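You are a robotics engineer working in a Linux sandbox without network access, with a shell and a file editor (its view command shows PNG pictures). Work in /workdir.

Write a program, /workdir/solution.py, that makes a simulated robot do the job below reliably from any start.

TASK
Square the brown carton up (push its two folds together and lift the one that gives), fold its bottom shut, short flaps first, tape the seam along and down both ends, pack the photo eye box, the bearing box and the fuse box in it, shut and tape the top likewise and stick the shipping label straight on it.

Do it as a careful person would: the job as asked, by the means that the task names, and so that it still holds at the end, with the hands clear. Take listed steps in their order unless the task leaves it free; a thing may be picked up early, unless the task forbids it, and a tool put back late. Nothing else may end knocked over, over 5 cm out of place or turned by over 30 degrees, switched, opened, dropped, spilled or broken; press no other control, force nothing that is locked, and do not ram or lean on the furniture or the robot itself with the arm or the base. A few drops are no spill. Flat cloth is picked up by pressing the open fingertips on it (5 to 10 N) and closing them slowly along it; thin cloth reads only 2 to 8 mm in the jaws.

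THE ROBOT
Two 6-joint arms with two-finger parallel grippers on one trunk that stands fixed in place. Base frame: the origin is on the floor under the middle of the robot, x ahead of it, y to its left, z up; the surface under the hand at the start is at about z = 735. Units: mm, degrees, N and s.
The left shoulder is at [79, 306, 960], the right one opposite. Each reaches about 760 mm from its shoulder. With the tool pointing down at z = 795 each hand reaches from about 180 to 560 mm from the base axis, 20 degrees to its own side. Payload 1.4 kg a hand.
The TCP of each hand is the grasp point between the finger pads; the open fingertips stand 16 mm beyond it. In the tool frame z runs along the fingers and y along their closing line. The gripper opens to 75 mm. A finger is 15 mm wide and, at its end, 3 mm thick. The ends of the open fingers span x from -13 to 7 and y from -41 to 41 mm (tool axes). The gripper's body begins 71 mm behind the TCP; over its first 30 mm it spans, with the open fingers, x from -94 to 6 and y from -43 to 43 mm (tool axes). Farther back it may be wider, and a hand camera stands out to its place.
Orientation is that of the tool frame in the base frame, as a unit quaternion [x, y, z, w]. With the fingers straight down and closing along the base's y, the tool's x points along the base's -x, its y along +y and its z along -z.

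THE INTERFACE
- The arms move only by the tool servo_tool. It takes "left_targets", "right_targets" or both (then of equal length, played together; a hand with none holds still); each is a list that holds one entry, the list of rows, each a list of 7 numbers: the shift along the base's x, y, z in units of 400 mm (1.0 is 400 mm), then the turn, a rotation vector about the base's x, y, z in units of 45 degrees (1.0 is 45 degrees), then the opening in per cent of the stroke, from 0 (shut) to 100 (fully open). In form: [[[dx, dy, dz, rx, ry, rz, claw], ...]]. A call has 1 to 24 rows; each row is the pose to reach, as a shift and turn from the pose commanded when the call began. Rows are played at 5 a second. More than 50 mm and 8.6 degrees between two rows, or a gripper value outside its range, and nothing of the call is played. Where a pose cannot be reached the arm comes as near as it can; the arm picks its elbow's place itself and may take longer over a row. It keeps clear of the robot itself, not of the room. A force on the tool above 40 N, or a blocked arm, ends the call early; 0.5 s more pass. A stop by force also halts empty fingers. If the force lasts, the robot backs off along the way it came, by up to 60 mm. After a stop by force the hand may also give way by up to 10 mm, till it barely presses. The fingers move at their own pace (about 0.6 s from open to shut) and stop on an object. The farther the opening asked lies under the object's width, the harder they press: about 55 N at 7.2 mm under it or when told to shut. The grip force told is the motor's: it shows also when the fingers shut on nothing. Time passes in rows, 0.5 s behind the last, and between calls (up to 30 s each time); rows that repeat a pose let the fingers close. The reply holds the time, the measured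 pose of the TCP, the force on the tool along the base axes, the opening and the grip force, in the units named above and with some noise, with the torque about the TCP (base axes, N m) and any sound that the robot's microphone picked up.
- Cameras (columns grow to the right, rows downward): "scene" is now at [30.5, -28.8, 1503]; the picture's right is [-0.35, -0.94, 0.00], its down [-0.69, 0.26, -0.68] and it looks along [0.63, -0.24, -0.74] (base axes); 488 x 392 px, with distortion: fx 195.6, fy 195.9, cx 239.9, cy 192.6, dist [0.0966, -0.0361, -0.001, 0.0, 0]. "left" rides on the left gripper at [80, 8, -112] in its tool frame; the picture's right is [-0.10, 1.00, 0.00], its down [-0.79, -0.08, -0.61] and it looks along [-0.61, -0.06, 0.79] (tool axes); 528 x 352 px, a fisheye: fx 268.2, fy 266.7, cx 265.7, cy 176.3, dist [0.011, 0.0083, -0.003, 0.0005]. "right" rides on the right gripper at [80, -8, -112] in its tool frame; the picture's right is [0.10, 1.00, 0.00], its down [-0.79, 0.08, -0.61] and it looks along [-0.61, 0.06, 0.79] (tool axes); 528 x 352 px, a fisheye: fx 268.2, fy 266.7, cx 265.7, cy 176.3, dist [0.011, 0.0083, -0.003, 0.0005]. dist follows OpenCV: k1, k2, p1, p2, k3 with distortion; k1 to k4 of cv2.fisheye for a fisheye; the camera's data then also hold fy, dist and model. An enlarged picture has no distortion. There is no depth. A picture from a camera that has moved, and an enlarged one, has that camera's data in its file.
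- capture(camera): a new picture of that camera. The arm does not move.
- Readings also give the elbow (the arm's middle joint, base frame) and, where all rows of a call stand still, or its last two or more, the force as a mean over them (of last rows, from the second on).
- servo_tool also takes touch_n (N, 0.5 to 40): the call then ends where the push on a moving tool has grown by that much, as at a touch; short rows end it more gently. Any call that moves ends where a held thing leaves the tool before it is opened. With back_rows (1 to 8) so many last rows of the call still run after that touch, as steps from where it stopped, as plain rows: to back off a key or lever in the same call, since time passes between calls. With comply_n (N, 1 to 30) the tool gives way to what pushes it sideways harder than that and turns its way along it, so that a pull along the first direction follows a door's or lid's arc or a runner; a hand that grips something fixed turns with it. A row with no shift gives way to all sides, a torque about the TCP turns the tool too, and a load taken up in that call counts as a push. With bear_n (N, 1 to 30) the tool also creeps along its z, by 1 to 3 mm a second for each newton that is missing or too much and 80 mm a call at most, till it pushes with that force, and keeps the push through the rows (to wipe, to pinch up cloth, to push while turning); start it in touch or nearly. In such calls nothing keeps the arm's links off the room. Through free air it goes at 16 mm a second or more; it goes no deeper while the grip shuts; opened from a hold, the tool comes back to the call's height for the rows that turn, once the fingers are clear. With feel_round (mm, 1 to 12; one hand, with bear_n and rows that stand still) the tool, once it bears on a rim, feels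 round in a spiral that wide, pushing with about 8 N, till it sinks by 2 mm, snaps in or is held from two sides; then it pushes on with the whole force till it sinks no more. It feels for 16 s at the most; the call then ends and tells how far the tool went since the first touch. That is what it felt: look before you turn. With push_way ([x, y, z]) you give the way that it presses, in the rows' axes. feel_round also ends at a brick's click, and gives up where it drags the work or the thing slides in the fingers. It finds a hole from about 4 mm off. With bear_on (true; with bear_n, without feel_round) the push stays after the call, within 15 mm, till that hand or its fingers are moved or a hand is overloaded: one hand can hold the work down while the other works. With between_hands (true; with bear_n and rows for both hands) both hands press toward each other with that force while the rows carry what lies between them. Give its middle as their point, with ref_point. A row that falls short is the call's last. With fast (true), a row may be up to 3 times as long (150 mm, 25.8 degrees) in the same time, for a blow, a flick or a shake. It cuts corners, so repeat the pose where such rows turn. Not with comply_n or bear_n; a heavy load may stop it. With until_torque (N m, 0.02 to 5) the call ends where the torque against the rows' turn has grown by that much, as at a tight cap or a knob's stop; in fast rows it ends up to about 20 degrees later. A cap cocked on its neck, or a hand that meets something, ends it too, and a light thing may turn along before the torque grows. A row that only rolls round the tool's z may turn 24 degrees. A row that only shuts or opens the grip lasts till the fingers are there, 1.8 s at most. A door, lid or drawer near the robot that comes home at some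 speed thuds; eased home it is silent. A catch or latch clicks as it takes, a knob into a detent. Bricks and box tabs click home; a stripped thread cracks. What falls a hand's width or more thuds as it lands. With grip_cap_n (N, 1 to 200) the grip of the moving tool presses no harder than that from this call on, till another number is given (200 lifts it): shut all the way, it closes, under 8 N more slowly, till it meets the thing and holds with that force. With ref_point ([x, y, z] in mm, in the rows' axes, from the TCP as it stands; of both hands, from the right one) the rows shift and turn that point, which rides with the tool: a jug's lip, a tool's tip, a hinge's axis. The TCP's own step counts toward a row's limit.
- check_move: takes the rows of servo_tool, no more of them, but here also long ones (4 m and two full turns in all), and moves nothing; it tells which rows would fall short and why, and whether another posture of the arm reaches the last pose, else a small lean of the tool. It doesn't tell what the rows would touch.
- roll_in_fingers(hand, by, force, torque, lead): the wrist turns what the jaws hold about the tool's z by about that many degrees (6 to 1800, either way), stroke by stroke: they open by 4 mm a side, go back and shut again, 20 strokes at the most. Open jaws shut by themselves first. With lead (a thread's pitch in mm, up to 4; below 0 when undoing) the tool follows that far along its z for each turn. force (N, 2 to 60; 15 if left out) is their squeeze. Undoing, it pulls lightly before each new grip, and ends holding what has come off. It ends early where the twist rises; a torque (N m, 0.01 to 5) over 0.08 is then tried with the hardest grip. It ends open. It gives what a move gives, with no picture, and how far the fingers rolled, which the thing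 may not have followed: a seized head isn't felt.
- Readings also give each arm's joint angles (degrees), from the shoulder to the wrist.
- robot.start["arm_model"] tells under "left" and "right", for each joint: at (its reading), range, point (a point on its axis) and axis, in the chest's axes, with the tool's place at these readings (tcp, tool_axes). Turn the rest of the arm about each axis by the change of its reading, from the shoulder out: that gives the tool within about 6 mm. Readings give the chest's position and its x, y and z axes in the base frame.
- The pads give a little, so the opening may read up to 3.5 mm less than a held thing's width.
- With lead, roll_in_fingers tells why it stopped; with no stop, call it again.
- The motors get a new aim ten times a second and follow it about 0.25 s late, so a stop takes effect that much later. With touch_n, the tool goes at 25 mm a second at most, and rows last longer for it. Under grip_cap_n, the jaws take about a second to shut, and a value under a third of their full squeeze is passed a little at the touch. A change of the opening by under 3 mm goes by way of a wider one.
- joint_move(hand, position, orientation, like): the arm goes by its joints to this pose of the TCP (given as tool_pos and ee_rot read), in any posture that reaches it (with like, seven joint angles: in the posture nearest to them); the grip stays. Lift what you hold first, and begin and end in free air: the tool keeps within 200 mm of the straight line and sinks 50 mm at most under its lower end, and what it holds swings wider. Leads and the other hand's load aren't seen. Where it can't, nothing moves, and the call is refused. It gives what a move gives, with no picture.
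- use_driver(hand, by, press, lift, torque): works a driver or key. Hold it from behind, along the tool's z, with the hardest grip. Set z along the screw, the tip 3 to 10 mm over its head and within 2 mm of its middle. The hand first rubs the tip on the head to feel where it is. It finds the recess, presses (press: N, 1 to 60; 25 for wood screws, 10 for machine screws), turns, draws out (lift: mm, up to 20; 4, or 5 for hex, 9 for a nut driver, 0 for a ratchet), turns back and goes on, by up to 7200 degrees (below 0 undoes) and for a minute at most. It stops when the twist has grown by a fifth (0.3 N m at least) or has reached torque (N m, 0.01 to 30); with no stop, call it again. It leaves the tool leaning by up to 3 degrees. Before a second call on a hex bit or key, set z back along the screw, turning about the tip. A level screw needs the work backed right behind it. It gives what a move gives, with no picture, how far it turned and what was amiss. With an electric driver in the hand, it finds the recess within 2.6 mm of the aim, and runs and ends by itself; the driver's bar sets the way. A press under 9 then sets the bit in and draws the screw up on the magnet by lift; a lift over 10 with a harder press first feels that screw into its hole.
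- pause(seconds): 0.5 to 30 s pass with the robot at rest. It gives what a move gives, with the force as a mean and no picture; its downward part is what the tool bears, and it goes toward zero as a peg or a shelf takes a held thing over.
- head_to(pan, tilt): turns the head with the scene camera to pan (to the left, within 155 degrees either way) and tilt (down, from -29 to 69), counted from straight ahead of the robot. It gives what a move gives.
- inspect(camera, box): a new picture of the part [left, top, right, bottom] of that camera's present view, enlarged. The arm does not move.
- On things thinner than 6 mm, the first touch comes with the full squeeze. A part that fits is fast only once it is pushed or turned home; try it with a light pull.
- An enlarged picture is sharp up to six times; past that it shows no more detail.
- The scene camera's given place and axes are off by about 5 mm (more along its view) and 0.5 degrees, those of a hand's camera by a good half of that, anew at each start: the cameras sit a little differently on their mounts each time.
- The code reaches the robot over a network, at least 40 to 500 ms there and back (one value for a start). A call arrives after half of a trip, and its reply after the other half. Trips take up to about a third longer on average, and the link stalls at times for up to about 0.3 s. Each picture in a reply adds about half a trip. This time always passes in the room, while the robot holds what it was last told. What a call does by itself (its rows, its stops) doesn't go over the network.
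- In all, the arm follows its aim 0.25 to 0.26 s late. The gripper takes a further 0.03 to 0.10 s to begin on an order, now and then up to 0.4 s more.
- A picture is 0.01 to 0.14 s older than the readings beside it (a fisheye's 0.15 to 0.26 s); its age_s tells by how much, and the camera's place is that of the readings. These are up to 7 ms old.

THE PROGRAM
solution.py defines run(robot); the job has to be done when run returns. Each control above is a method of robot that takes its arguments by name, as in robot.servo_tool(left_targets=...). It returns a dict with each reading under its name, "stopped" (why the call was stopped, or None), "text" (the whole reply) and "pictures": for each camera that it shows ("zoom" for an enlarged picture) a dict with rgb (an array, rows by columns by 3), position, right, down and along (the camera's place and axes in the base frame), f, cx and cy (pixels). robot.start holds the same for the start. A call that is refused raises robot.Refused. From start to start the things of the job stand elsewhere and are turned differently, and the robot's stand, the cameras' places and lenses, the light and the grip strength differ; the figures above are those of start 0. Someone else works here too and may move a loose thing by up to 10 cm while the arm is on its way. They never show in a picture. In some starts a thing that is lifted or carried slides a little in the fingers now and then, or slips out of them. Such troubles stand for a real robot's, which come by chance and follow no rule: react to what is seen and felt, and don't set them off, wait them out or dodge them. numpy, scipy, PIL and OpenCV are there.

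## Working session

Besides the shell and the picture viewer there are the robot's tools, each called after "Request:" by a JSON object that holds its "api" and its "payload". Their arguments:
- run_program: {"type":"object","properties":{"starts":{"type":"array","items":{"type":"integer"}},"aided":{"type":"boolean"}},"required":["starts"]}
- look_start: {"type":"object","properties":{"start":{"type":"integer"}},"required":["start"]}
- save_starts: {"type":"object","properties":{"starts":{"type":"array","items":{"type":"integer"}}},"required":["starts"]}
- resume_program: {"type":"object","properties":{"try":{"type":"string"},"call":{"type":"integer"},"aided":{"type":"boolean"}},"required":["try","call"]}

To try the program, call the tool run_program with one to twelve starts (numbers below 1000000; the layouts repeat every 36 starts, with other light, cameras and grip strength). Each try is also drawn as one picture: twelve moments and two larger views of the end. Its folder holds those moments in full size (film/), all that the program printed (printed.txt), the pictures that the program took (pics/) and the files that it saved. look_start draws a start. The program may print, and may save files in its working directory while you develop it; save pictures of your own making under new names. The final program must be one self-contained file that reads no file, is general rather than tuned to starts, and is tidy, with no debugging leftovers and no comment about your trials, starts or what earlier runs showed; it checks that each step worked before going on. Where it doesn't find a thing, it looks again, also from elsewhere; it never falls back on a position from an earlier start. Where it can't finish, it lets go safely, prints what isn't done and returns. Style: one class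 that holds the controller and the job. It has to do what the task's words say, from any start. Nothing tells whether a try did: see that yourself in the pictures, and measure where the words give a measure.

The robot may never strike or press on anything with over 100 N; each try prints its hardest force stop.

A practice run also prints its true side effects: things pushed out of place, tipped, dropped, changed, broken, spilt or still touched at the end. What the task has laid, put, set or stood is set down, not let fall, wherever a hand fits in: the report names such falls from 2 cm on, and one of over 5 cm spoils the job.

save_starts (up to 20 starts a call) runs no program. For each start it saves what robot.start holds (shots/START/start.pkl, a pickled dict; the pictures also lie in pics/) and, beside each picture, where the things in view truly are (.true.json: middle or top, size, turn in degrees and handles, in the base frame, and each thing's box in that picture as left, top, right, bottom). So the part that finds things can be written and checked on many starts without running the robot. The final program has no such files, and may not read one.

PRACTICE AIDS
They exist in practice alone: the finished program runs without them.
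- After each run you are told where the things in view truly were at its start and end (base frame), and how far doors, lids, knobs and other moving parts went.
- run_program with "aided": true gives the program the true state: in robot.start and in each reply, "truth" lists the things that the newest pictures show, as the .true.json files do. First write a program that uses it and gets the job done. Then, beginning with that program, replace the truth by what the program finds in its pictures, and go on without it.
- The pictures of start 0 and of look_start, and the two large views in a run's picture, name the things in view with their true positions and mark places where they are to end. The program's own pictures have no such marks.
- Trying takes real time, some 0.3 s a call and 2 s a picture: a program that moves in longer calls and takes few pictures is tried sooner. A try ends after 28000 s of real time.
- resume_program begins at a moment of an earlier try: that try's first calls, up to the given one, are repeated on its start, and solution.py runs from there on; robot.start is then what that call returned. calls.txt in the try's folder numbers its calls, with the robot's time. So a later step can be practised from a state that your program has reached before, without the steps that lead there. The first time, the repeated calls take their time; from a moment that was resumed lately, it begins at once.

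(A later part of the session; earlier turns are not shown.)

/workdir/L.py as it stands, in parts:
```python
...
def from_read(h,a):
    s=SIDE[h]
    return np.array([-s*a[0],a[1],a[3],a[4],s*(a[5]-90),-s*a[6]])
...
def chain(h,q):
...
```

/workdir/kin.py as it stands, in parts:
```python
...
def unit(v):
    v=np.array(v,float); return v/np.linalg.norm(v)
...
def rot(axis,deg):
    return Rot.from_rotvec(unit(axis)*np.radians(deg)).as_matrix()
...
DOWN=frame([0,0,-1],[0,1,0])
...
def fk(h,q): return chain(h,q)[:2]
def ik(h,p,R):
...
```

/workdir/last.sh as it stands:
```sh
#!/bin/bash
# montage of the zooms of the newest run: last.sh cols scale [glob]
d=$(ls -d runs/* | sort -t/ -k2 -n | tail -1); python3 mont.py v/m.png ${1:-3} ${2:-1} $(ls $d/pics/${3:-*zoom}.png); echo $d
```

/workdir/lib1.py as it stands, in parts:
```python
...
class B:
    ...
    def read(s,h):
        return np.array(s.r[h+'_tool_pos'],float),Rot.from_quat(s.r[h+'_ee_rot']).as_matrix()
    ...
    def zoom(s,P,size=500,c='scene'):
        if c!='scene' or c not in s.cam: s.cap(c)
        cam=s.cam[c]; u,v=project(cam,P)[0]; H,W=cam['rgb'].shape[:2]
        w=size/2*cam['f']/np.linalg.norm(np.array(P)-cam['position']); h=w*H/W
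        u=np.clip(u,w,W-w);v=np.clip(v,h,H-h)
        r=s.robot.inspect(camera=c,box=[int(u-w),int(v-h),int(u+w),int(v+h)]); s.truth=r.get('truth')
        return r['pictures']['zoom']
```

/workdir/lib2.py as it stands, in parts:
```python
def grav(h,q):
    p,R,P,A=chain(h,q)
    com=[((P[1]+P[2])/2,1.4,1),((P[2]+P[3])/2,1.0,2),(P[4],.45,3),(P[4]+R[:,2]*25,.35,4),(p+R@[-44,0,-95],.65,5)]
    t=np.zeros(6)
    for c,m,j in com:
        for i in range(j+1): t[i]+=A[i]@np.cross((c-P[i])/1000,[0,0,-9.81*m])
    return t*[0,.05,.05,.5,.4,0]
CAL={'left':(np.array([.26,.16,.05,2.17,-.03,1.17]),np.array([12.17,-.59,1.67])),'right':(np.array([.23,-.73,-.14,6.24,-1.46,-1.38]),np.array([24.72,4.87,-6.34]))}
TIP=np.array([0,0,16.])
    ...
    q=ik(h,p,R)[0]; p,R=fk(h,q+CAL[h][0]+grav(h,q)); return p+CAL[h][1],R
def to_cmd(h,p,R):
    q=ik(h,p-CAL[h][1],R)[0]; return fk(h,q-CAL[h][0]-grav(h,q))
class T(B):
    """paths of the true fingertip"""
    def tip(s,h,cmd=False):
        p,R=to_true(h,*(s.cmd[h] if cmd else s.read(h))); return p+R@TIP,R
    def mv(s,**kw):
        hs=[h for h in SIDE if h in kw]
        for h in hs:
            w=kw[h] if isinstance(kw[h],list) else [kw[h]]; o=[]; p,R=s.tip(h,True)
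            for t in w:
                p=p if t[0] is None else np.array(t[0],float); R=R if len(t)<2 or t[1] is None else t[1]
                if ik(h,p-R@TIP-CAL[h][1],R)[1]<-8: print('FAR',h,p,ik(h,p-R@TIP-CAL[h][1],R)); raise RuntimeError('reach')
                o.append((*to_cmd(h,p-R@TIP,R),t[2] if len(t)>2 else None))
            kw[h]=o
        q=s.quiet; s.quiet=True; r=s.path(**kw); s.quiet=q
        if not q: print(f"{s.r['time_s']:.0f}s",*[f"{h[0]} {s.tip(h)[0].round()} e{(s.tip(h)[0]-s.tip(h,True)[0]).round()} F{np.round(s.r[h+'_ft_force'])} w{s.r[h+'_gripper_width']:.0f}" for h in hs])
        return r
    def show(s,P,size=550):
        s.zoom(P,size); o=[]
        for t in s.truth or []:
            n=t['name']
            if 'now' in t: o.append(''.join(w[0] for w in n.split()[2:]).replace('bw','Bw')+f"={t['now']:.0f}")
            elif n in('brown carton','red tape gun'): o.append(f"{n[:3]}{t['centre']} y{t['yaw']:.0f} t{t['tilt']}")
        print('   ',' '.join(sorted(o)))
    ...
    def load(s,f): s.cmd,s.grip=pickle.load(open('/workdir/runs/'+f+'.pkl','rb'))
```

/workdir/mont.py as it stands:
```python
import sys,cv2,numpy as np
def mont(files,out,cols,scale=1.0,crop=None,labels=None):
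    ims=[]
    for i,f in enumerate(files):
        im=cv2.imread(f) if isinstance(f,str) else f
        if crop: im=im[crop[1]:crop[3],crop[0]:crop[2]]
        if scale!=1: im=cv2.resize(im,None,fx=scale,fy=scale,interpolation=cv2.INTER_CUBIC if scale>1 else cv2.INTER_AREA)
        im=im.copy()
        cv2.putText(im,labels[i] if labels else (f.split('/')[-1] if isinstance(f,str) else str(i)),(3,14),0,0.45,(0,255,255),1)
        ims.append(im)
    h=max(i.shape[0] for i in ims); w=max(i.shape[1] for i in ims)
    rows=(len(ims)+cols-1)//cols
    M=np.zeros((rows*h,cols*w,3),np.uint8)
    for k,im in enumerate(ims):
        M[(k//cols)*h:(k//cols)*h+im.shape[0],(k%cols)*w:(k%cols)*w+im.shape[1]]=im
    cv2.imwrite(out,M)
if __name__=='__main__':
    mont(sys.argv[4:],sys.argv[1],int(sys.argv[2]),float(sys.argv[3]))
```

Request:
{"api": "run_program", "payload": {"starts": [28], "aided": true}}

```text
start 28: the program ran to its end; ended at 23 s after 16 calls; force stops 0; side effects: spares carton left is still touched; spares carton right is still touched; picture: runs/009_start28/film.png
truly, at the start (base frame, mm): brown carton middle [411.0, -125.0, 737.0], turned -90.0 degrees; photo eye box middle [493.0, 99.0, 754.0], turned -95.0 degrees; brown carton inside top [366.0, -125.0, 813.0], turned -90.0 degrees; bearing box middle [540.0, 239.0, 750.0], turned 59.0 degrees; fuse box middle [364.0, 247.0, 748.0], turned 115.0 degrees; shipping label middle [586.0, 125.0, 810.0], turned -90.0 degrees; brown carton left bottom flap middle [326.0, -90.0, 743.0], turned to 0.0 degrees (shut 90.0, open 0.0); brown carton front bottom flap middle [322.0, -125.0, 737.0], turned to 0.0 degrees (shut 90.0, open 0.0); brown carton left wall middle [411.0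, -90.0, 743.0], turned to 2.0 degrees (shut 90.0, open 0.0); brown carton back bottom flap middle [322.0, -275.0, 746.0], turned to 0.0 degrees (shut 90.0, open 0.0); brown carton left top flap middle [496.0, -90.0, 743.0], turned to 0.0 degrees (shut 90.0, open 0.0); brown carton back wall middle [411.0, -275.0, 746.0], turned to 178.0 degrees (shut 90.0, open 0.0); brown carton front top flap middle [500.0, -125.0, 737.0], turned to 0.0 degrees (shut 90.0, open 0.0); brown carton back top flap middle [500.0, -275.0, 746.0], turned to 0.0 degrees (shut 90.0, open 0.0); label feeder middle [612.0, 125.0, 772.0], turned -90.0 degrees
truly, at the end (base frame, mm): brown carton middle [413.0, -90.0, 775.0], turned -89.0 degrees; photo eye box middle [493.0, 99.0, 754.0], turned -95.0 degrees; brown carton inside top [368.0, -64.0, 847.0], turned -89.0 degrees; bearing box middle [540.0, 239.0, 750.0], turned 59.0 degrees; fuse box middle [364.0, 247.0, 748.0], turned 115.0 degrees; shipping label middle [586.0, 125.0, 810.0], turned -90.0 degrees; brown carton left wall middle [412.0, -55.0, 769.0], turned to 2.0 degrees (shut 90.0, open 0.0); brown carton right wall middle [415.0, -263.0, 843.0], turned to 2.0 degrees (shut 90.0, open 0.0); brown carton left top flap middle [497.0, -54.0, 769.0], turned to 0.0 degrees (shut 90.0, open 0.0); brown carton left bottom flap middle [327.0, -56.0, 769.0], turned to 0.0 degrees (shut 90.0, open 0.0); brown carton right bottom flap middle [330.0, -264.0, 843.0], turned to -0.0 degrees (shut 90.0, open 0.0); brown carton back wall middle [414.0, -228.0, 836.0], turned to 178.0 degrees (shut 90.0, open 0.0); brown carton front top flap middle [502.0, -89.0, 775.0], turned to 0.0 degrees (shut 90.0, open 0.0); brown carton front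 bottom flap middle [324.0, -91.0, 775.0], turned to 0.0 degrees (shut 90.0, open 0.0); brown carton back bottom flap middle [325.0, -229.0, 836.0], turned to 0.0 degrees (shut 90.0, open 0.0); brown carton back top flap middle [503.0, -227.0, 836.0], turned to 0.0 degrees (shut 90.0, open 0.0)
truly, parts that move: brown carton left bottom flap turns from 90 (shut) to 0 (open) degrees: 0 at the start, 0 to 0 on the way, 0 at the end; brown carton front bottom flap turns from 90 (shut) to 0 (open) degrees: 0 at the start, 0 to 0 on the way, 0 at the end; brown carton left wall turns from 90 (shut) to 0 (open) degrees: 2 at the start, 2 to 2 on the way, 2 at the end; brown carton back bottom flap turns from 90 (shut) to 0 (open) degrees: 0 at the start, 0 to 0 on the way, 0 at the end; brown carton left top flap turns from 90 (shut) to 0 (open) degrees: 0 at the start, 0 to 0 on the way, 0 at the end; brown carton back wall turns from 90 (shut) to 0 (open) degrees: 178 at the start, 178 to 178 on the way, 178 at the end; brown carton front top flap turns from 90 (shut) to 0 (open) degrees: 0 at the start, 0 to 0 on the way, 0 at the end; brown carton back top flap turns from 90 (shut) to 0 (open) degrees: 0 at the start, 0 to 0 on the way, 0 at the end
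7s l [411.  -5. 771.] e[ 1. -0.  1.] F[-1.  1.  0.] w0 r [ 412. -395.  772.] e[ 1. -1.  2.] F[ 1. -1.  0.] w0
9s l [412.  -5. 740.] e[ 2. -0.  2.] F[ 0. -1.  0.] w0 r [ 411. -396.  739.] e[ 1. -1.  1.] F[-1.  0.  1.] w0
    Bw=178 bbf=0 bro[411.0, -125.0, 737.0] y-90 t0 btf=0 fbf=0 ftf=0 lbf=0 ltf=0 lw=2 red[440.0, -536.0, 764.0] y10 t0
11s l [411. -16. 739.] e[-0.  1.  2.] F[-2.  1.  1.] w0 r [ 409. -385.  736.] e[-1. -3. -2.] F[ 1. -2. -1.] w0
SAVED a 10.7
12s l [411. -17. 739.] e[-0.  5.  2.] F[-2.  3.  2.] w0 r [ 410. -384.  736.] e[-1. -6. -2.] F[ 1. -2. -0.] w0
    Bw=178 bbf=0 bro[412.0, -125.0, 737.0] y-90 t0 btf=0 fbf=0 ftf=0 lbf=0 ltf=0 lw=2 red[440.0, -536.0, 764.0] y10 t0
15s r [ 413. -382.  767.] e[  3. -14.  -5.] F[ 1. -5. -0.] w0
    Bw=178 bbf=0 bro[413.0, -125.0, 746.0] y-89 t5 btf=0 fbf=0 ftf=0 lbf=0 ltf=0 lw=2 red[440.0, -536.0, 764.0] y10 t0
18s r [ 424. -351.  848.] e[ 14. -48.  -6.] F[  1. -12.   3.] w0
    Bw=178 bbf=0 bro[417.0, -109.0, 770.0] y-87 t18 btf=0 fbf=0 ftf=0 lbf=0 ltf=0 lw=2 red[440.0, -536.0, 764.0] y10 t0
20s r [ 441. -321.  865.] e[ 31. -86.  -4.] F[  2. -20.   6.] w0
    Bw=178 bbf=0 bro[422.0, -87.0, 775.0] y-84 t21 btf=0 fbf=0 ftf=0 lbf=0 ltf=0 lw=2 red[440.0, -536.0, 764.0] y10 t0
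SAVED b 20.2
23s r [ 412. -330.  865.] e[  1. -30.  -5.] F[-1. -5.  1.] w0
    Bw=178 bbf=0 bro[413.0, -90.0, 775.0] y-89 t21 btf=0 fbf=0 ftf=0 lbf=0 ltf=0 lw=2 red[440.0, -536.0, 764.0] y10 t0
```

```bash
cd /workdir; ./last.sh 3 1.1
```

```text
runs/009_start28
```

View /workdir/v/m.png

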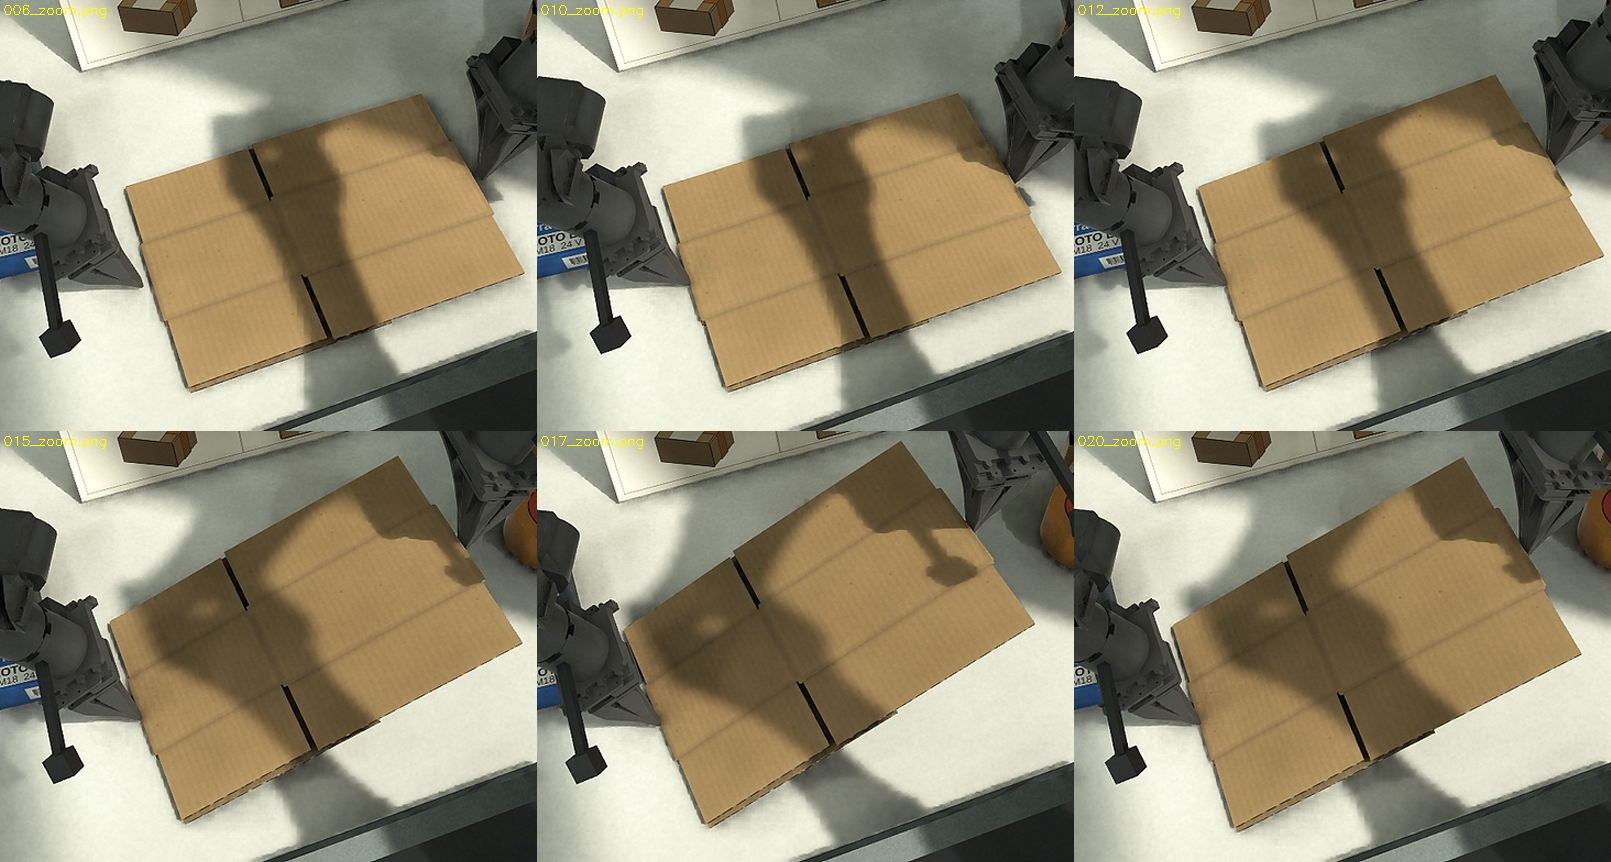

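```bash
cd /workdir; cat > t.py <<'E'
def run(robot):
    b=T(robot); b.load('009_start28/a')
    C=np.array([411,-170,800.])
    t=time.time()
    for d in (30,45,60,75,90,105):
        b.mv(left=([411,-17-d,737],rot(X,-30-d*.2)@DOWN),right=([411,-383+d,737],rot(X,30+d*.2)@DOWN),hold=2,step=8)
        print(time.time()-t,b.r['left_joint angles'],ik('left',*b.cmd['left'])[0],b.r['right_joint angles'],ik('right',*b.cmd['right'])[0])
        gap=b.tip('left')[0][1]-b.tip('right')[0][1]
        if gap<355 or b.r['stopped']: break
    b.show(C); print(time.time()-t)
E
cat kin.py lib1.py lib2.py t.py > solution.py; cat runs/009_start28/calls.txt | head -8
```

```text
1 1.3 s head_to
2 1.4 s capture
3 6.6 s servo_tool
4 8.6 s servo_tool
5 8.7 s inspect
6 10.7 s servo_tool
7 12.3 s servo_tool
8 12.3 s inspect
```

Request:
{"api": "resume_program", "payload": {"try": "009_start28", "call": 6, "aided": true}}

```text
start 28: the program ran to its end; ended at 18 s after 7 calls; force stops 1, the hardest at 40 N; side effects: spares carton right is still touched; picture: runs/010_start28/film.png
truly, at the start (base frame, mm): brown carton middle [411.0, -125.0, 737.0], turned -90.0 degrees; photo eye box middle [493.0, 99.0, 754.0], turned -95.0 degrees; brown carton inside top [366.0, -125.0, 813.0], turned -90.0 degrees; bearing box middle [540.0, 239.0, 750.0], turned 59.0 degrees; fuse box middle [364.0, 247.0, 748.0], turned 115.0 degrees; shipping label middle [586.0, 125.0, 810.0], turned -90.0 degrees; brown carton left bottom flap middle [326.0, -90.0, 743.0], turned to 0.0 degrees (shut 90.0, open 0.0); brown carton front bottom flap middle [322.0, -125.0, 737.0], turned to 0.0 degrees (shut 90.0, open 0.0); brown carton left wall middle [411.0, -90.0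, 743.0], turned to 2.0 degrees (shut 90.0, open 0.0); brown carton back bottom flap middle [322.0, -275.0, 746.0], turned to 0.0 degrees (shut 90.0, open 0.0); brown carton left top flap middle [496.0, -90.0, 743.0], turned to 0.0 degrees (shut 90.0, open 0.0); brown carton back wall middle [411.0, -275.0, 746.0], turned to 178.0 degrees (shut 90.0, open 0.0); brown carton front top flap middle [500.0, -125.0, 737.0], turned to 0.0 degrees (shut 90.0, open 0.0); brown carton back top flap middle [500.0, -275.0, 746.0], turned to 0.0 degrees (shut 90.0, open 0.0); label feeder middle [612.0, 125.0, 772.0], turned -90.0 degrees
truly, at the end (base frame, mm): brown carton middle [412.0, -125.0, 737.0], turned -90.0 degrees; photo eye box middle [488.0, 109.0, 754.0], turned -96.0 degrees; brown carton inside top [367.0, -126.0, 813.0], turned -90.0 degrees; bearing box middle [540.0, 239.0, 750.0], turned 59.0 degrees; fuse box middle [364.0, 247.0, 748.0], turned 115.0 degrees; shipping label middle [586.0, 125.0, 810.0], turned -90.0 degrees; brown carton left wall middle [411.0, -90.0, 743.0], turned to 2.0 degrees (shut 90.0, open 0.0); brown carton right wall middle [412.0, -311.0, 739.0], turned to 2.0 degrees (shut 90.0, open 0.0); brown carton left top flap middle [496.0, -90.0, 743.0], turned to 0.0 degrees (shut 90.0, open 0.0); brown carton left bottom flap middle [327.0, -90.0, 743.0], turned to 0.0 degrees (shut 90.0, open 0.0); brown carton back wall middle [412.0, -275.0, 746.0], turned to 178.0 degrees (shut 90.0, open 0.0); brown carton right bottom flap middle [327.0, -311.0, 739.0], turned to -0.0 degrees (shut 90.0, open 0.0); brown carton front top flap middle [500.0, -125.0, 737.0], turned to 0.1 degrees (shut 90.0, open 0.0); red tape gun middle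 [440.0, -536.0, 764.0], turned 10.0 degrees; brown carton front bottom flap middle [323.0, -126.0, 737.0], turned to 0.0 degrees (shut 90.0, open 0.0); brown carton back bottom flap middle [323.0, -276.0, 746.0], turned to 0.0 degrees (shut 90.0, open 0.0)
truly, parts that move: brown carton left bottom flap turns from 90 (shut) to 0 (open) degrees: 0 at the start, 0 to 0 on the way, 0 at the end; brown carton front bottom flap turns from 90 (shut) to 0 (open) degrees: 0 at the start, 0 to 0 on the way, 0 at the end; brown carton left wall turns from 90 (shut) to 0 (open) degrees: 2 at the start, 2 to 2 on the way, 2 at the end; brown carton back bottom flap turns from 90 (shut) to 0 (open) degrees: 0 at the start, 0 to 0 on the way, 0 at the end; brown carton left top flap turns from 90 (shut) to 0 (open) degrees: 0 at the start, 0 to 0 on the way, 0 at the end; brown carton back wall turns from 90 (shut) to 0 (open) degrees: 178 at the start, 178 to 178 on the way, 178 at the end; brown carton front top flap turns from 90 (shut) to 0 (open) degrees: 0 at the start, 0 to 0.1 on the way, 0.1 at the end; brown carton back top flap turns from 90 (shut) to 0 (open) degrees: 0 at the start, 0 to 0 on the way, 0 at the end
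12s l [410. -19. 738.] e[-0. 28.  1.] F[-3. 10.  7.] w0 r [ 410. -383.  735.] e[ -1. -30.  -2.] F[-1. -7.  4.] w0
2.229562520980835 [30.5, 51.5, 0.0, 90.4, 18.5, 63.1, 36.9] [-32.3  53.1  90.2  12.2 -30.  -38.9] [-26.0, 52.1, 0.0, 88.9, 47.4, 61.8, -28.5] [-24.3  52.9  89.9  47.8  34.  -27.5]
14s l [410. -21. 738.] e[-0. 41.  1.] F[-1. 14. 11.] w0 r [ 409. -382.  735.] e[ -1. -44.  -2.] F[ -1. -11.   5.] w0
4.161986827850342 [30.0, 51.9, 0.0, 90.6, 17.8, 61.7, 38.4] [-33.1  54.3  89.8   8.7 -32.  -40.8] [-25.9, 52.1, 0.0, 89.0, 47.3, 61.7, -28.6] [-23.3  53.5  90.5  47.8  37.  -27.3]
15s l [410. -22. 737.] e[-1. 55.  1.] F[-4. 20. 15.] w0 r [ 409. -380.  735.] e[ -2. -57.  -3.] F[ -1. -15.   7.] w0
6.349352836608887 [29.5, 52.7, 0.0, 90.4, 17.3, 59.6, 39.6] [-33.9  55.6  89.3   5.1 -33.9 -43. ] [-26.0, 52.1, 0.0, 89.4, 47.1, 61.0, -29.1] [-22.3  54.2  91.   47.6  39.9 -27.2]
17s l [410. -24. 737.] e[-1. 68.  0.] F[-3. 26. 20.] w0 r [ 409. -379.  734.] e[ -2. -71.  -3.] F[ -5. -17.   9.] w0
8.09520959854126 [29.0, 53.5, 0.0, 90.0, 17.2, 57.9, 41.4] [-34.7  57.1  88.7   1.2 -35.8 -45.3] [-25.8, 52.1, 0.0, 89.6, 47.0, 61.0, -29.2] [-21.2  55.   91.6  47.4  42.9 -27.1]
['stops so far: 1, the hardest at 40 N']
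STOP stopped in row 2 (left hand): the force on the tool passed its limit at 40 N (the readings are from after the stop); the commanded pose is now the measured one
18s l [406. -19. 742.] e[0. 0. 0.] F[-3.  1.  2.] w0 r [ 409. -390.  736.] e[0. 0. 0.] F[ 1. -2. -1.] w0
9.349222898483276 [29.2, 52.3, 0.0, 90.0, 19.9, 58.8, 40.1] [-29.2  52.3  90.   19.8 -31.2 -40.1] [-26.1, 51.5, 0.0, 89.0, 47.2, 63.6, -29.5] [-26.1  51.5  89.   47.2  26.4 -29.4]
    Bw=178 bbf=0 bro[412.0, -126.0, 737.0] y-90 t0 btf=0 fbf=0 ftf=0 lbf=0 ltf=0 lw=2 red[440.0, -536.0, 764.0] y10 t0
11.323837041854858
```

```bash
cd /workdir; ./last.sh 3 1.1
```

```text
runs/010_start28
```

View /workdir/v/m.png

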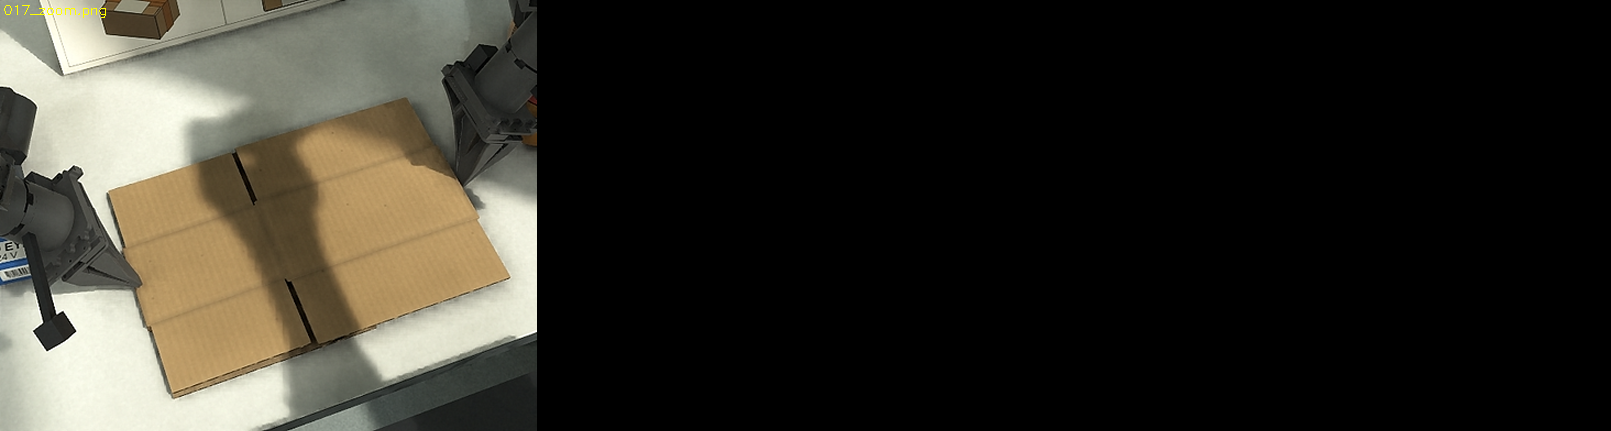

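```bash
cd /workdir; python3 - <<'E'
from L import *
np.set_printoptions(precision=2)
D=[('left',[29.5, 52.7, 0.0, 90.4, 17.3, 59.6, 39.6],[-33.9,55.6,89.3,5.1,-33.9,-43.],[-4,20,15]),('left',[29.0, 53.5, 0.0, 90.0, 17.2, 57.9, 41.4],[-34.7,57.1,88.7,1.2,-35.8,-45.3],[-3,26,20]),
('right',[-26.0, 52.1, 0.0, 89.4, 47.1, 61.0, -29.1],[-22.3,54.2,91.,47.6,39.9,-27.2],[-1,-15,7]),('right',[-25.8, 52.1, 0.0, 89.6, 47.0, 61.0, -29.2],[-21.2,55.,91.6,47.4,42.9,-27.1],[-5,-17,9])]
for h,a,qc,F in D:
    q=from_read(h,a);p,R,P,A=chain(h,q);p=p+R[:,2]*16
    tau=np.cross(A,(p-P)/1000)@F
    print(h,'dq',q-qc,'tau',tau,'k',tau/np.radians(q-qc))
E
```

```text
left dq [ 4.4 -2.9  1.1 12.2  3.5  3.4] tau [ 5.64 -3.81  1.47  2.26  0.04  0.34] k [73.46 75.34 76.53 10.63  0.69  5.79]
left dq [ 5.7 -3.6  1.3 16.   3.7  3.9] tau [ 8.06 -5.62  1.02  2.44  0.05  0.4 ] k [80.98 89.4  44.9   8.75  0.81  5.9 ]
right dq [ -3.7  -2.1  -1.6  -0.5 -10.9  -1.9] tau [-5.31 -3.62 -3.09 -0.81 -1.82 -0.42] k [ 82.29  98.9  110.56  93.34   9.58  12.69]
right dq [ -4.6  -2.9  -2.   -0.4 -13.9  -2.1] tau [-6.36 -3.65 -2.25 -0.01 -2.32 -0.45] k [79.24 72.17 64.39  1.13  9.56 12.16]
```

```bash
cd /workdir; python3 - <<'E'
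s=open('lib2.py').read()
s=s.replace("""def to_cmd(h,p,R):
    q=ik(h,p-CAL[h][1],R)[0]; return fk(h,q-CAL[h][0]-grav(h,q))""","""KP=np.array([80,80,80,10,10,10.])
def to_cmd(h,p,R,F=None):
    q=ik(h,p-CAL[h][1],R)[0]; dq=0
    if F is not None:
        t,_,P,A=chain(h,q); tau=np.cross(A,(t+R@TIP-P)/1000)@F; dq=np.degrees(tau/KP)+tau*[0,.05,.05,.5,.4,0]
    return fk(h,q-CAL[h][0]-grav(h,q)+dq)""")
s=s.replace("o.append((*to_cmd(h,p-R@TIP,R),t[2] if len(t)>2 else None))","o.append((*to_cmd(h,p-R@TIP,R,t[3] if len(t)>3 else None),t[2] if len(t)>2 else None)); s.want[h]=(p,R)")
s=s.replace("p,R=s.tip(h,True)\n","p,R=s.want.get(h) or s.tip(h,True)\n")
s=s.replace("    def tip(s,h,cmd=False):","    want={}\n    def tip(s,h,cmd=False):")
s=s.replace("{s.tip(h)[0].round()} e{(s.tip(h)[0]-s.tip(h,True)[0]).round()}","{s.tip(h)[0].round(1)} e{(s.tip(h)[0]-s.want[h][0]).round()}")
open('lib2.py','w').write(s)
E
cat > t.py <<'E'
def run(robot):
    b=T(robot); b.load('009_start28/a')
    C=np.array([411,-170,800.])
    RL=rot(X,-40)@DOWN; RR=rot(X,45)@DOWN
    for zr in (742,745,739):
        b.mv(left=([411,-8,737],RL),right=([411,-396,zr],RR),hold=2,step=8)
        e=b.tip('right')[0]-[411,-396,zr]
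        b.mv(left=([411,-18,736.5],RL),right=([411,-383,zr]-e*[0,0,1],RR),hold=2,step=4)
        if zr==742: b.zoom([411,-385,742],60,'right'); b.zoom([411,-15,742],60,'left')
        for f,dz in ((5,0),(10,3),(16,8),(22,12),(28,12)):
            b.mv(left=([411,-17.5,736.5],RL,0,[0,-f,-1]),right=([411,-383,zr+dz],RR,0,[0,f,0.5]),hold=2,step=8)
            gap=b.tip('left')[0][1]-b.tip('right')[0][1]
            if gap<355 or b.r['stopped']: break
        b.show(C)
        if gap<355: break
        b.mv(left=([411,-17.5,736.5],RL,0),right=([411,-383,zr],RR,0),step=15)
E
cat kin.py lib1.py lib2.py t.py > solution.py; python3 dry.py 28 | tail -1
```

```text
0s l [260.2 462.2 977.1] e[-151.  480.  241.] F[-1. -1.  0.] w0 r [ 317.9 -111.3  926.5] e[-93. 272. 187.] F[-1. -0. -1.] w0
```

Request:
{"api": "resume_program", "payload": {"try": "009_start28", "call": 6, "aided": true}}

```text
start 28: the program ran to its end; ended at 17 s after 9 calls; force stops 0; side effects: none; picture: runs/011_start28/film.png
truly, at the start (base frame, mm): brown carton middle [411.0, -125.0, 737.0], turned -90.0 degrees; photo eye box middle [493.0, 99.0, 754.0], turned -95.0 degrees; brown carton inside top [366.0, -125.0, 813.0], turned -90.0 degrees; bearing box middle [540.0, 239.0, 750.0], turned 59.0 degrees; fuse box middle [364.0, 247.0, 748.0], turned 115.0 degrees; shipping label middle [586.0, 125.0, 810.0], turned -90.0 degrees; brown carton left bottom flap middle [326.0, -90.0, 743.0], turned to 0.0 degrees (shut 90.0, open 0.0); brown carton front bottom flap middle [322.0, -125.0, 737.0], turned to 0.0 degrees (shut 90.0, open 0.0); brown carton left wall middle [411.0, -90.0, 743.0], turned to 2.0 degrees (shut 90.0, open 0.0); brown carton back bottom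 flap middle [322.0, -275.0, 746.0], turned to 0.0 degrees (shut 90.0, open 0.0); brown carton left top flap middle [496.0, -90.0, 743.0], turned to 0.0 degrees (shut 90.0, open 0.0); brown carton back wall middle [411.0, -275.0, 746.0], turned to 178.0 degrees (shut 90.0, open 0.0); brown carton front top flap middle [500.0, -125.0, 737.0], turned to 0.0 degrees (shut 90.0, open 0.0); brown carton back top flap middle [500.0, -275.0, 746.0], turned to 0.0 degrees (shut 90.0, open 0.0); label feeder middle [612.0, 125.0, 772.0], turned -90.0 degrees
truly, at the end (base frame, mm): brown carton middle [413.0, -139.0, 737.0], turned -91.0 degrees; photo eye box middle [493.0, 99.0, 754.0], turned -95.0 degrees; brown carton inside top [368.0, -138.0, 813.0], turned -91.0 degrees; bearing box middle [540.0, 239.0, 750.0], turned 59.0 degrees; fuse box middle [364.0, 247.0, 748.0], turned 115.0 degrees; shipping label middle [586.0, 125.0, 810.0], turned -90.0 degrees; brown carton right wall middle [410.0, -324.0, 739.0], turned to 2.0 degrees (shut 90.0, open 0.0); brown carton left wall middle [413.0, -104.0, 743.0], turned to 2.0 degrees (shut 90.0, open 0.0); brown carton back wall middle [411.0, -289.0, 746.0], turned to 178.0 degrees (shut 90.0, open 0.0); brown carton right bottom flap middle [325.0, -322.0, 739.0], turned to -0.0 degrees (shut 90.0, open 0.0); brown carton left bottom flap middle [328.0, -102.0, 743.0], turned to 0.0 degrees (shut 90.0, open 0.0); brown carton back bottom flap middle [322.0, -287.0, 746.0], turned to 0.0 degrees (shut 90.0, open 0.0); brown carton left top flap middle [498.0, -105.0, 743.0], turned to 0.0 degrees (shut 90.0, open 0.0); brown carton back top flap middle [500.0, -290.0, 746.0], turned to 0.0 degrees (shut 90.0, open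 0.0); brown carton front bottom flap middle [324.0, -137.0, 737.0], turned to 0.0 degrees (shut 90.0, open 0.0); brown carton front top flap middle [502.0, -140.0, 737.0], turned to 0.0 degrees (shut 90.0, open 0.0)
truly, parts that move: brown carton left bottom flap turns from 90 (shut) to 0 (open) degrees: 0 at the start, 0 to 0 on the way, 0 at the end; brown carton front bottom flap turns from 90 (shut) to 0 (open) degrees: 0 at the start, 0 to 0 on the way, 0 at the end; brown carton left wall turns from 90 (shut) to 0 (open) degrees: 2 at the start, 2 to 2 on the way, 2 at the end; brown carton back bottom flap turns from 90 (shut) to 0 (open) degrees: 0 at the start, 0 to 0 on the way, 0 at the end; brown carton left top flap turns from 90 (shut) to 0 (open) degrees: 0 at the start, 0 to 0 on the way, 0 at the end; brown carton back wall turns from 90 (shut) to 0 (open) degrees: 178 at the start, 178 to 178 on the way, 178 at the end; brown carton front top flap turns from 90 (shut) to 0 (open) degrees: 0 at the start, 0 to 0 on the way, 0 at the end; brown carton back top flap turns from 90 (shut) to 0 (open) degrees: 0 at the start, 0 to 0 on the way, 0 at the end
12s l [411.6  -8.  736.4] e[ 1. -0. -1.] F[ 1. -1. -1.] w0 r [ 414.3 -391.9  750.6] e[3. 4. 9.] F[-2.  3.  4.] w0
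14s l [410.9 -15.  738.7] e[-0.  3.  2.] F[-1.  3.  2.] w0 r [ 414.8 -382.5  744.7] e[ 4.  1. 11.] F[ 3. -3.  4.] w0
16s l [412.3 -33.7 746.2] e[  1. -16.  10.] F[-0.  1.  1.] w0 r [ 405.  -360.5  752.9] e[-6. 22. 11.] F[ 1. -1. -1.] w0
    Bw=178 bbf=0 bro[413.0, -139.0, 737.0] y-91 t0 btf=0 fbf=0 ftf=0 lbf=0 ltf=0 lw=2 rbf=-0 rw=2
```

```bash
cd /workdir; ./last.sh 3 1.1
```

```text
runs/011_start28
```

View /workdir/v/m.png

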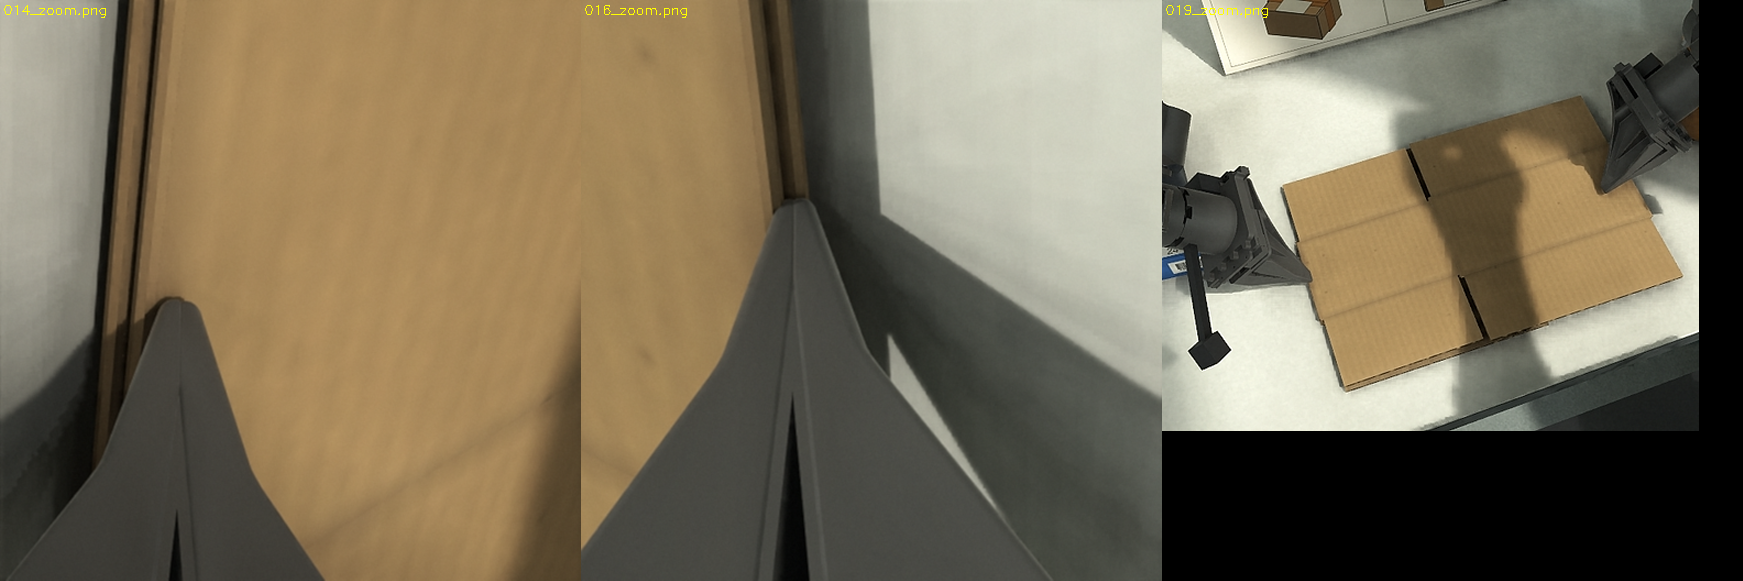

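```bash
cd /workdir; sed -i 's/RL=rot(X,-40)@DOWN; RR=rot(X,45)@DOWN/RL=rot(X,-28)@DOWN; RR=rot(X,28)@DOWN/; s/for zr in (742,745,739)/for zr in (741,738,743)/; s/if zr==742: .*/b.zoom([411,-385,742],60,"right")/' t.py; cat kin.py lib1.py lib2.py t.py > solution.py; python3 dry.py 28 | tail -1
```

```text
    Bw=178 bbf=0 bro[411.0, -125.0, 737.0] y-90 t0 btf=0 fbf=0 ftf=0 lbf=0 ltf=0 lw=2
```

Request:
{"api": "resume_program", "payload": {"try": "009_start28", "call": 6, "aided": true}}

```text
start 28: the program ran to its end; ended at 22 s after 10 calls; force stops 0; side effects: spares carton right is still touched; spares carton back is still touched; spares carton left is still touched; picture: runs/012_start28/film.png
truly, at the start (base frame, mm): brown carton middle [411.0, -125.0, 737.0], turned -90.0 degrees; photo eye box middle [493.0, 99.0, 754.0], turned -95.0 degrees; brown carton inside top [366.0, -125.0, 813.0], turned -90.0 degrees; bearing box middle [540.0, 239.0, 750.0], turned 59.0 degrees; fuse box middle [364.0, 247.0, 748.0], turned 115.0 degrees; shipping label middle [586.0, 125.0, 810.0], turned -90.0 degrees; brown carton left bottom flap middle [326.0, -90.0, 743.0], turned to 0.0 degrees (shut 90.0, open 0.0); brown carton front bottom flap middle [322.0, -125.0, 737.0], turned to 0.0 degrees (shut 90.0, open 0.0); brown carton left wall middle [411.0, -90.0, 743.0], turned to 2.0 degrees (shut 90.0, open 0.0); brown carton back bottom flap middle [322.0, -275.0, 746.0], turned to 0.0 degrees (shut 90.0, open 0.0); brown carton left top flap middle [496.0, -90.0, 743.0], turned to 0.0 degrees (shut 90.0, open 0.0); brown carton back wall middle [411.0, -275.0, 746.0], turned to 178.0 degrees (shut 90.0, open 0.0); brown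 carton front top flap middle [500.0, -125.0, 737.0], turned to 0.0 degrees (shut 90.0, open 0.0); brown carton back top flap middle [500.0, -275.0, 746.0], turned to 0.0 degrees (shut 90.0, open 0.0); label feeder middle [612.0, 125.0, 772.0], turned -90.0 degrees
truly, at the end (base frame, mm): brown carton middle [411.0, -125.0, 737.0], turned -91.0 degrees; photo eye box middle [493.0, 99.0, 754.0], turned -95.0 degrees; brown carton inside top [366.0, -124.0, 813.0], turned -91.0 degrees; bearing box middle [540.0, 239.0, 750.0], turned 59.0 degrees; fuse box middle [364.0, 247.0, 748.0], turned 115.0 degrees; shipping label middle [586.0, 125.0, 810.0], turned -90.0 degrees; brown carton left wall middle [411.0, -89.0, 751.0], turned to 8.1 degrees (shut 90.0, open 0.0); brown carton right wall middle [408.0, -309.0, 747.0], turned to 8.1 degrees (shut 90.0, open 0.0); brown carton left top flap middle [496.0, -90.0, 751.0], turned to 0.0 degrees (shut 90.0, open 0.0); brown carton back wall middle [409.0, -273.0, 762.0], turned to 171.9 degrees (shut 90.0, open 0.0); brown carton left bottom flap middle [326.0, -88.0, 751.0], turned to 0.0 degrees (shut 90.0, open 0.0); brown carton right bottom flap middle [323.0, -308.0, 747.0], turned to -0.0 degrees (shut 90.0, open 0.0); brown carton front top flap middle [500.0, -126.0, 737.0], turned to 0.0 degrees (shut 90.0, open 0.0); red tape gun middle [440.0, -536.0, 764.0], turned 10.0 degrees; brown carton back top flap middle [498.0, -274.0, 762.0], turned to 0.0 degrees (shut 90.0, open 0.0); brown carton back bottom flap middle [320.0, -272.0, 762.0], turned to 0.0 degrees (shut 90.0, open 0.0)
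truly, parts that move: brown carton left bottom flap turns from 90 (shut) to 0 (open) degrees: 0 at the start, 0 to 0 on the way, 0 at the end; brown carton front bottom flap turns from 90 (shut) to 0 (open) degrees: 0 at the start, 0 to 0 on the way, 0 at the end; brown carton left wall turns from 90 (shut) to 0 (open) degrees: 2 at the start, 2 to 8.1 on the way, 8.1 at the end; brown carton back bottom flap turns from 90 (shut) to 0 (open) degrees: 0 at the start, 0 to 0 on the way, 0 at the end; brown carton left top flap turns from 90 (shut) to 0 (open) degrees: 0 at the start, 0 to 0 on the way, 0 at the end; brown carton back wall turns from 90 (shut) to 0 (open) degrees: 178 at the start, 171.9 to 178 on the way, 171.9 at the end; brown carton front top flap turns from 90 (shut) to 0 (open) degrees: 0 at the start, 0 to 0 on the way, 0 at the end; brown carton back top flap turns from 90 (shut) to 0 (open) degrees: 0 at the start, 0 to 0 on the way, 0 at the end
12s l [410.5  -9.3 736.9] e[-0. -1. -0.] F[ 0. -1. -1.] w0 r [ 409.9 -394.1  738.7] e[-1.  2. -2.] F[ 2. -1. -0.] w0
14s l [411.3 -15.6 737.4] e[0. 2. 1.] F[-1.  2.  0.] w0 r [ 411.  -385.3  740.8] e[-0. -2. -3.] F[ 2. -2. -0.] w0
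16s l [411.3 -16.7 736.6] e[0. 1. 0.] F[-1.  6.  1.] w0 r [ 409.1 -383.2  742.8] e[-2. -0.  2.] F[ 2. -6. -0.] w0
18s l [411.8 -18.7 737.3] e[ 1. -1.  1.] F[ 0. 10.  1.] w0 r [ 407.5 -381.9  745.2] e[-4.  1.  1.] F[  1. -10.  -0.] w0
20s l [412.5 -20.4 738.2] e[ 1. -3.  2.] F[ 1. 15.  1.] w0 r [ 405.2 -379.3  751.7] e[-6.  4.  3.] F[ -0. -15.  -0.] w0
22s l [413.3 -22.5 739.1] e[ 2. -5.  3.] F[ 1. 20. -1.] w0 r [ 403.1 -376.4  758.8] e[-8.  7.  6.] F[  1. -22.   0.] w0
    Bw=172 bbf=0 bro[411.0, -125.0, 737.0] y-91 t0 btf=0 ftf=0 lbf=0 ltf=0 lw=8 rbf=-0 red[440.0, -536.0, 764.0] y10 t0 rw=8
```

```bash
cd /workdir; ./last.sh 4 .8
```

```text
runs/012_start28
```

View /workdir/v/m.png

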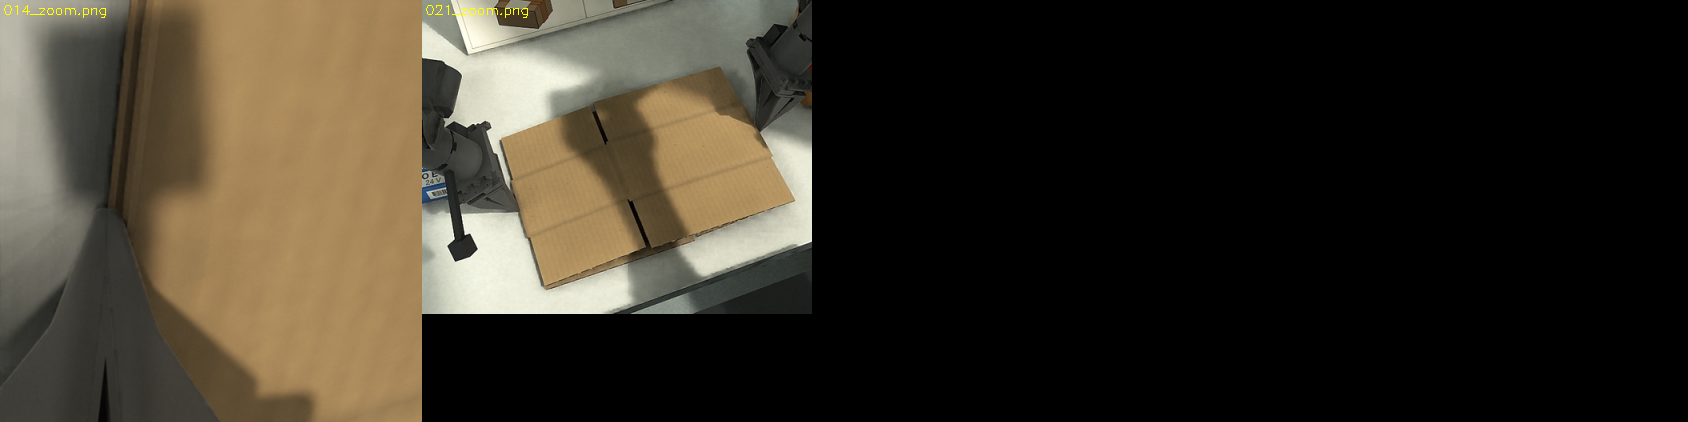

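```bash
cd /workdir; cat >> lib2.py <<'E'
class Counting:
    def __init__(s,robot,n): s.robot=robot; s.n=n; s.start=robot.start; s.Refused=robot.Refused; s.hook=None
    def __getattr__(s,k):
        f=getattr(s.robot,k)
        def g(**a):
            if s.hook: s.hook()
            s.n+=1; return f(**a)
        return g
def begin(robot,tr=None,call=0):
    c=Counting(robot,call); b=T(c); log={}
    if tr:
        log=pickle.load(open(f'/workdir/runs/{tr}/states.pkl','rb')); b.cmd,b.grip,b.want=pickle.loads(log[call])
    def hook():
        log[c.n]=pickle.dumps((b.cmd,b.grip,b.want)); pickle.dump(log,open('states.pkl','wb'))
    c.hook=hook; b.end=hook
    b.mark=lambda name='':print('== call',c.n,name)
    return b
E
cat > t.py <<'E'
def run(robot):
    b=begin(robot,None,6); b.load('009_start28/a')
    C=np.array([411,-150,800.])
    RL=rot(X,-28)@DOWN; RR=rot(X,28)@DOWN
    zr=741
    b.mv(left=([411,-8,737],RL),right=([411,-396,zr],RR),hold=2,step=8)
    b.mv(left=([411,-18,736.5],RL),right=([411,-383,743],RR),hold=2,step=4)
    A=np.array([411,-17.5,736.5]); Bh=np.array([411,-235,738.5])
    def at(th,f,r=148):
        P=Bh+r*np.array([0,-np.cos(np.radians(th)),np.sin(np.radians(th))]); u=unit(A-P)
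        return (A,rot(X,-28-max(0,th-45)*.4)@DOWN,0,-u*f-Z),(P,rot(X,28+min(th,60)*.25)@DOWN,0,u*f+.5*Z)
    def do(*l):
        w=[at(*a) for a in l]; b.mv(left=[x[0] for x in w],right=[x[1] for x in w],hold=2,step=10)
    do((1,5),(2,10));do((4,16));b.show(C);do((6,20));b.show(C)
    do((12,14),(20,8));b.show(C)
    do((30,5),(45,4),(60,3));b.show(C)
    do((75,3),(90,3));b.show(C);b.mark()
    b.mv(left=([411,10,737],),right=([411,-330,890],),step=10,hold=5);b.show(C)
    b.end()
E
cat kin.py lib1.py lib2.py t.py > solution.py; python3 dry.py 28 | tail -1
```

```text
    Bw=178 bbf=0 bro[411.0, -125.0, 737.0] y-90 t0 btf=0 fbf=0 ftf=0 lbf=0 ltf=0 lw=2
```

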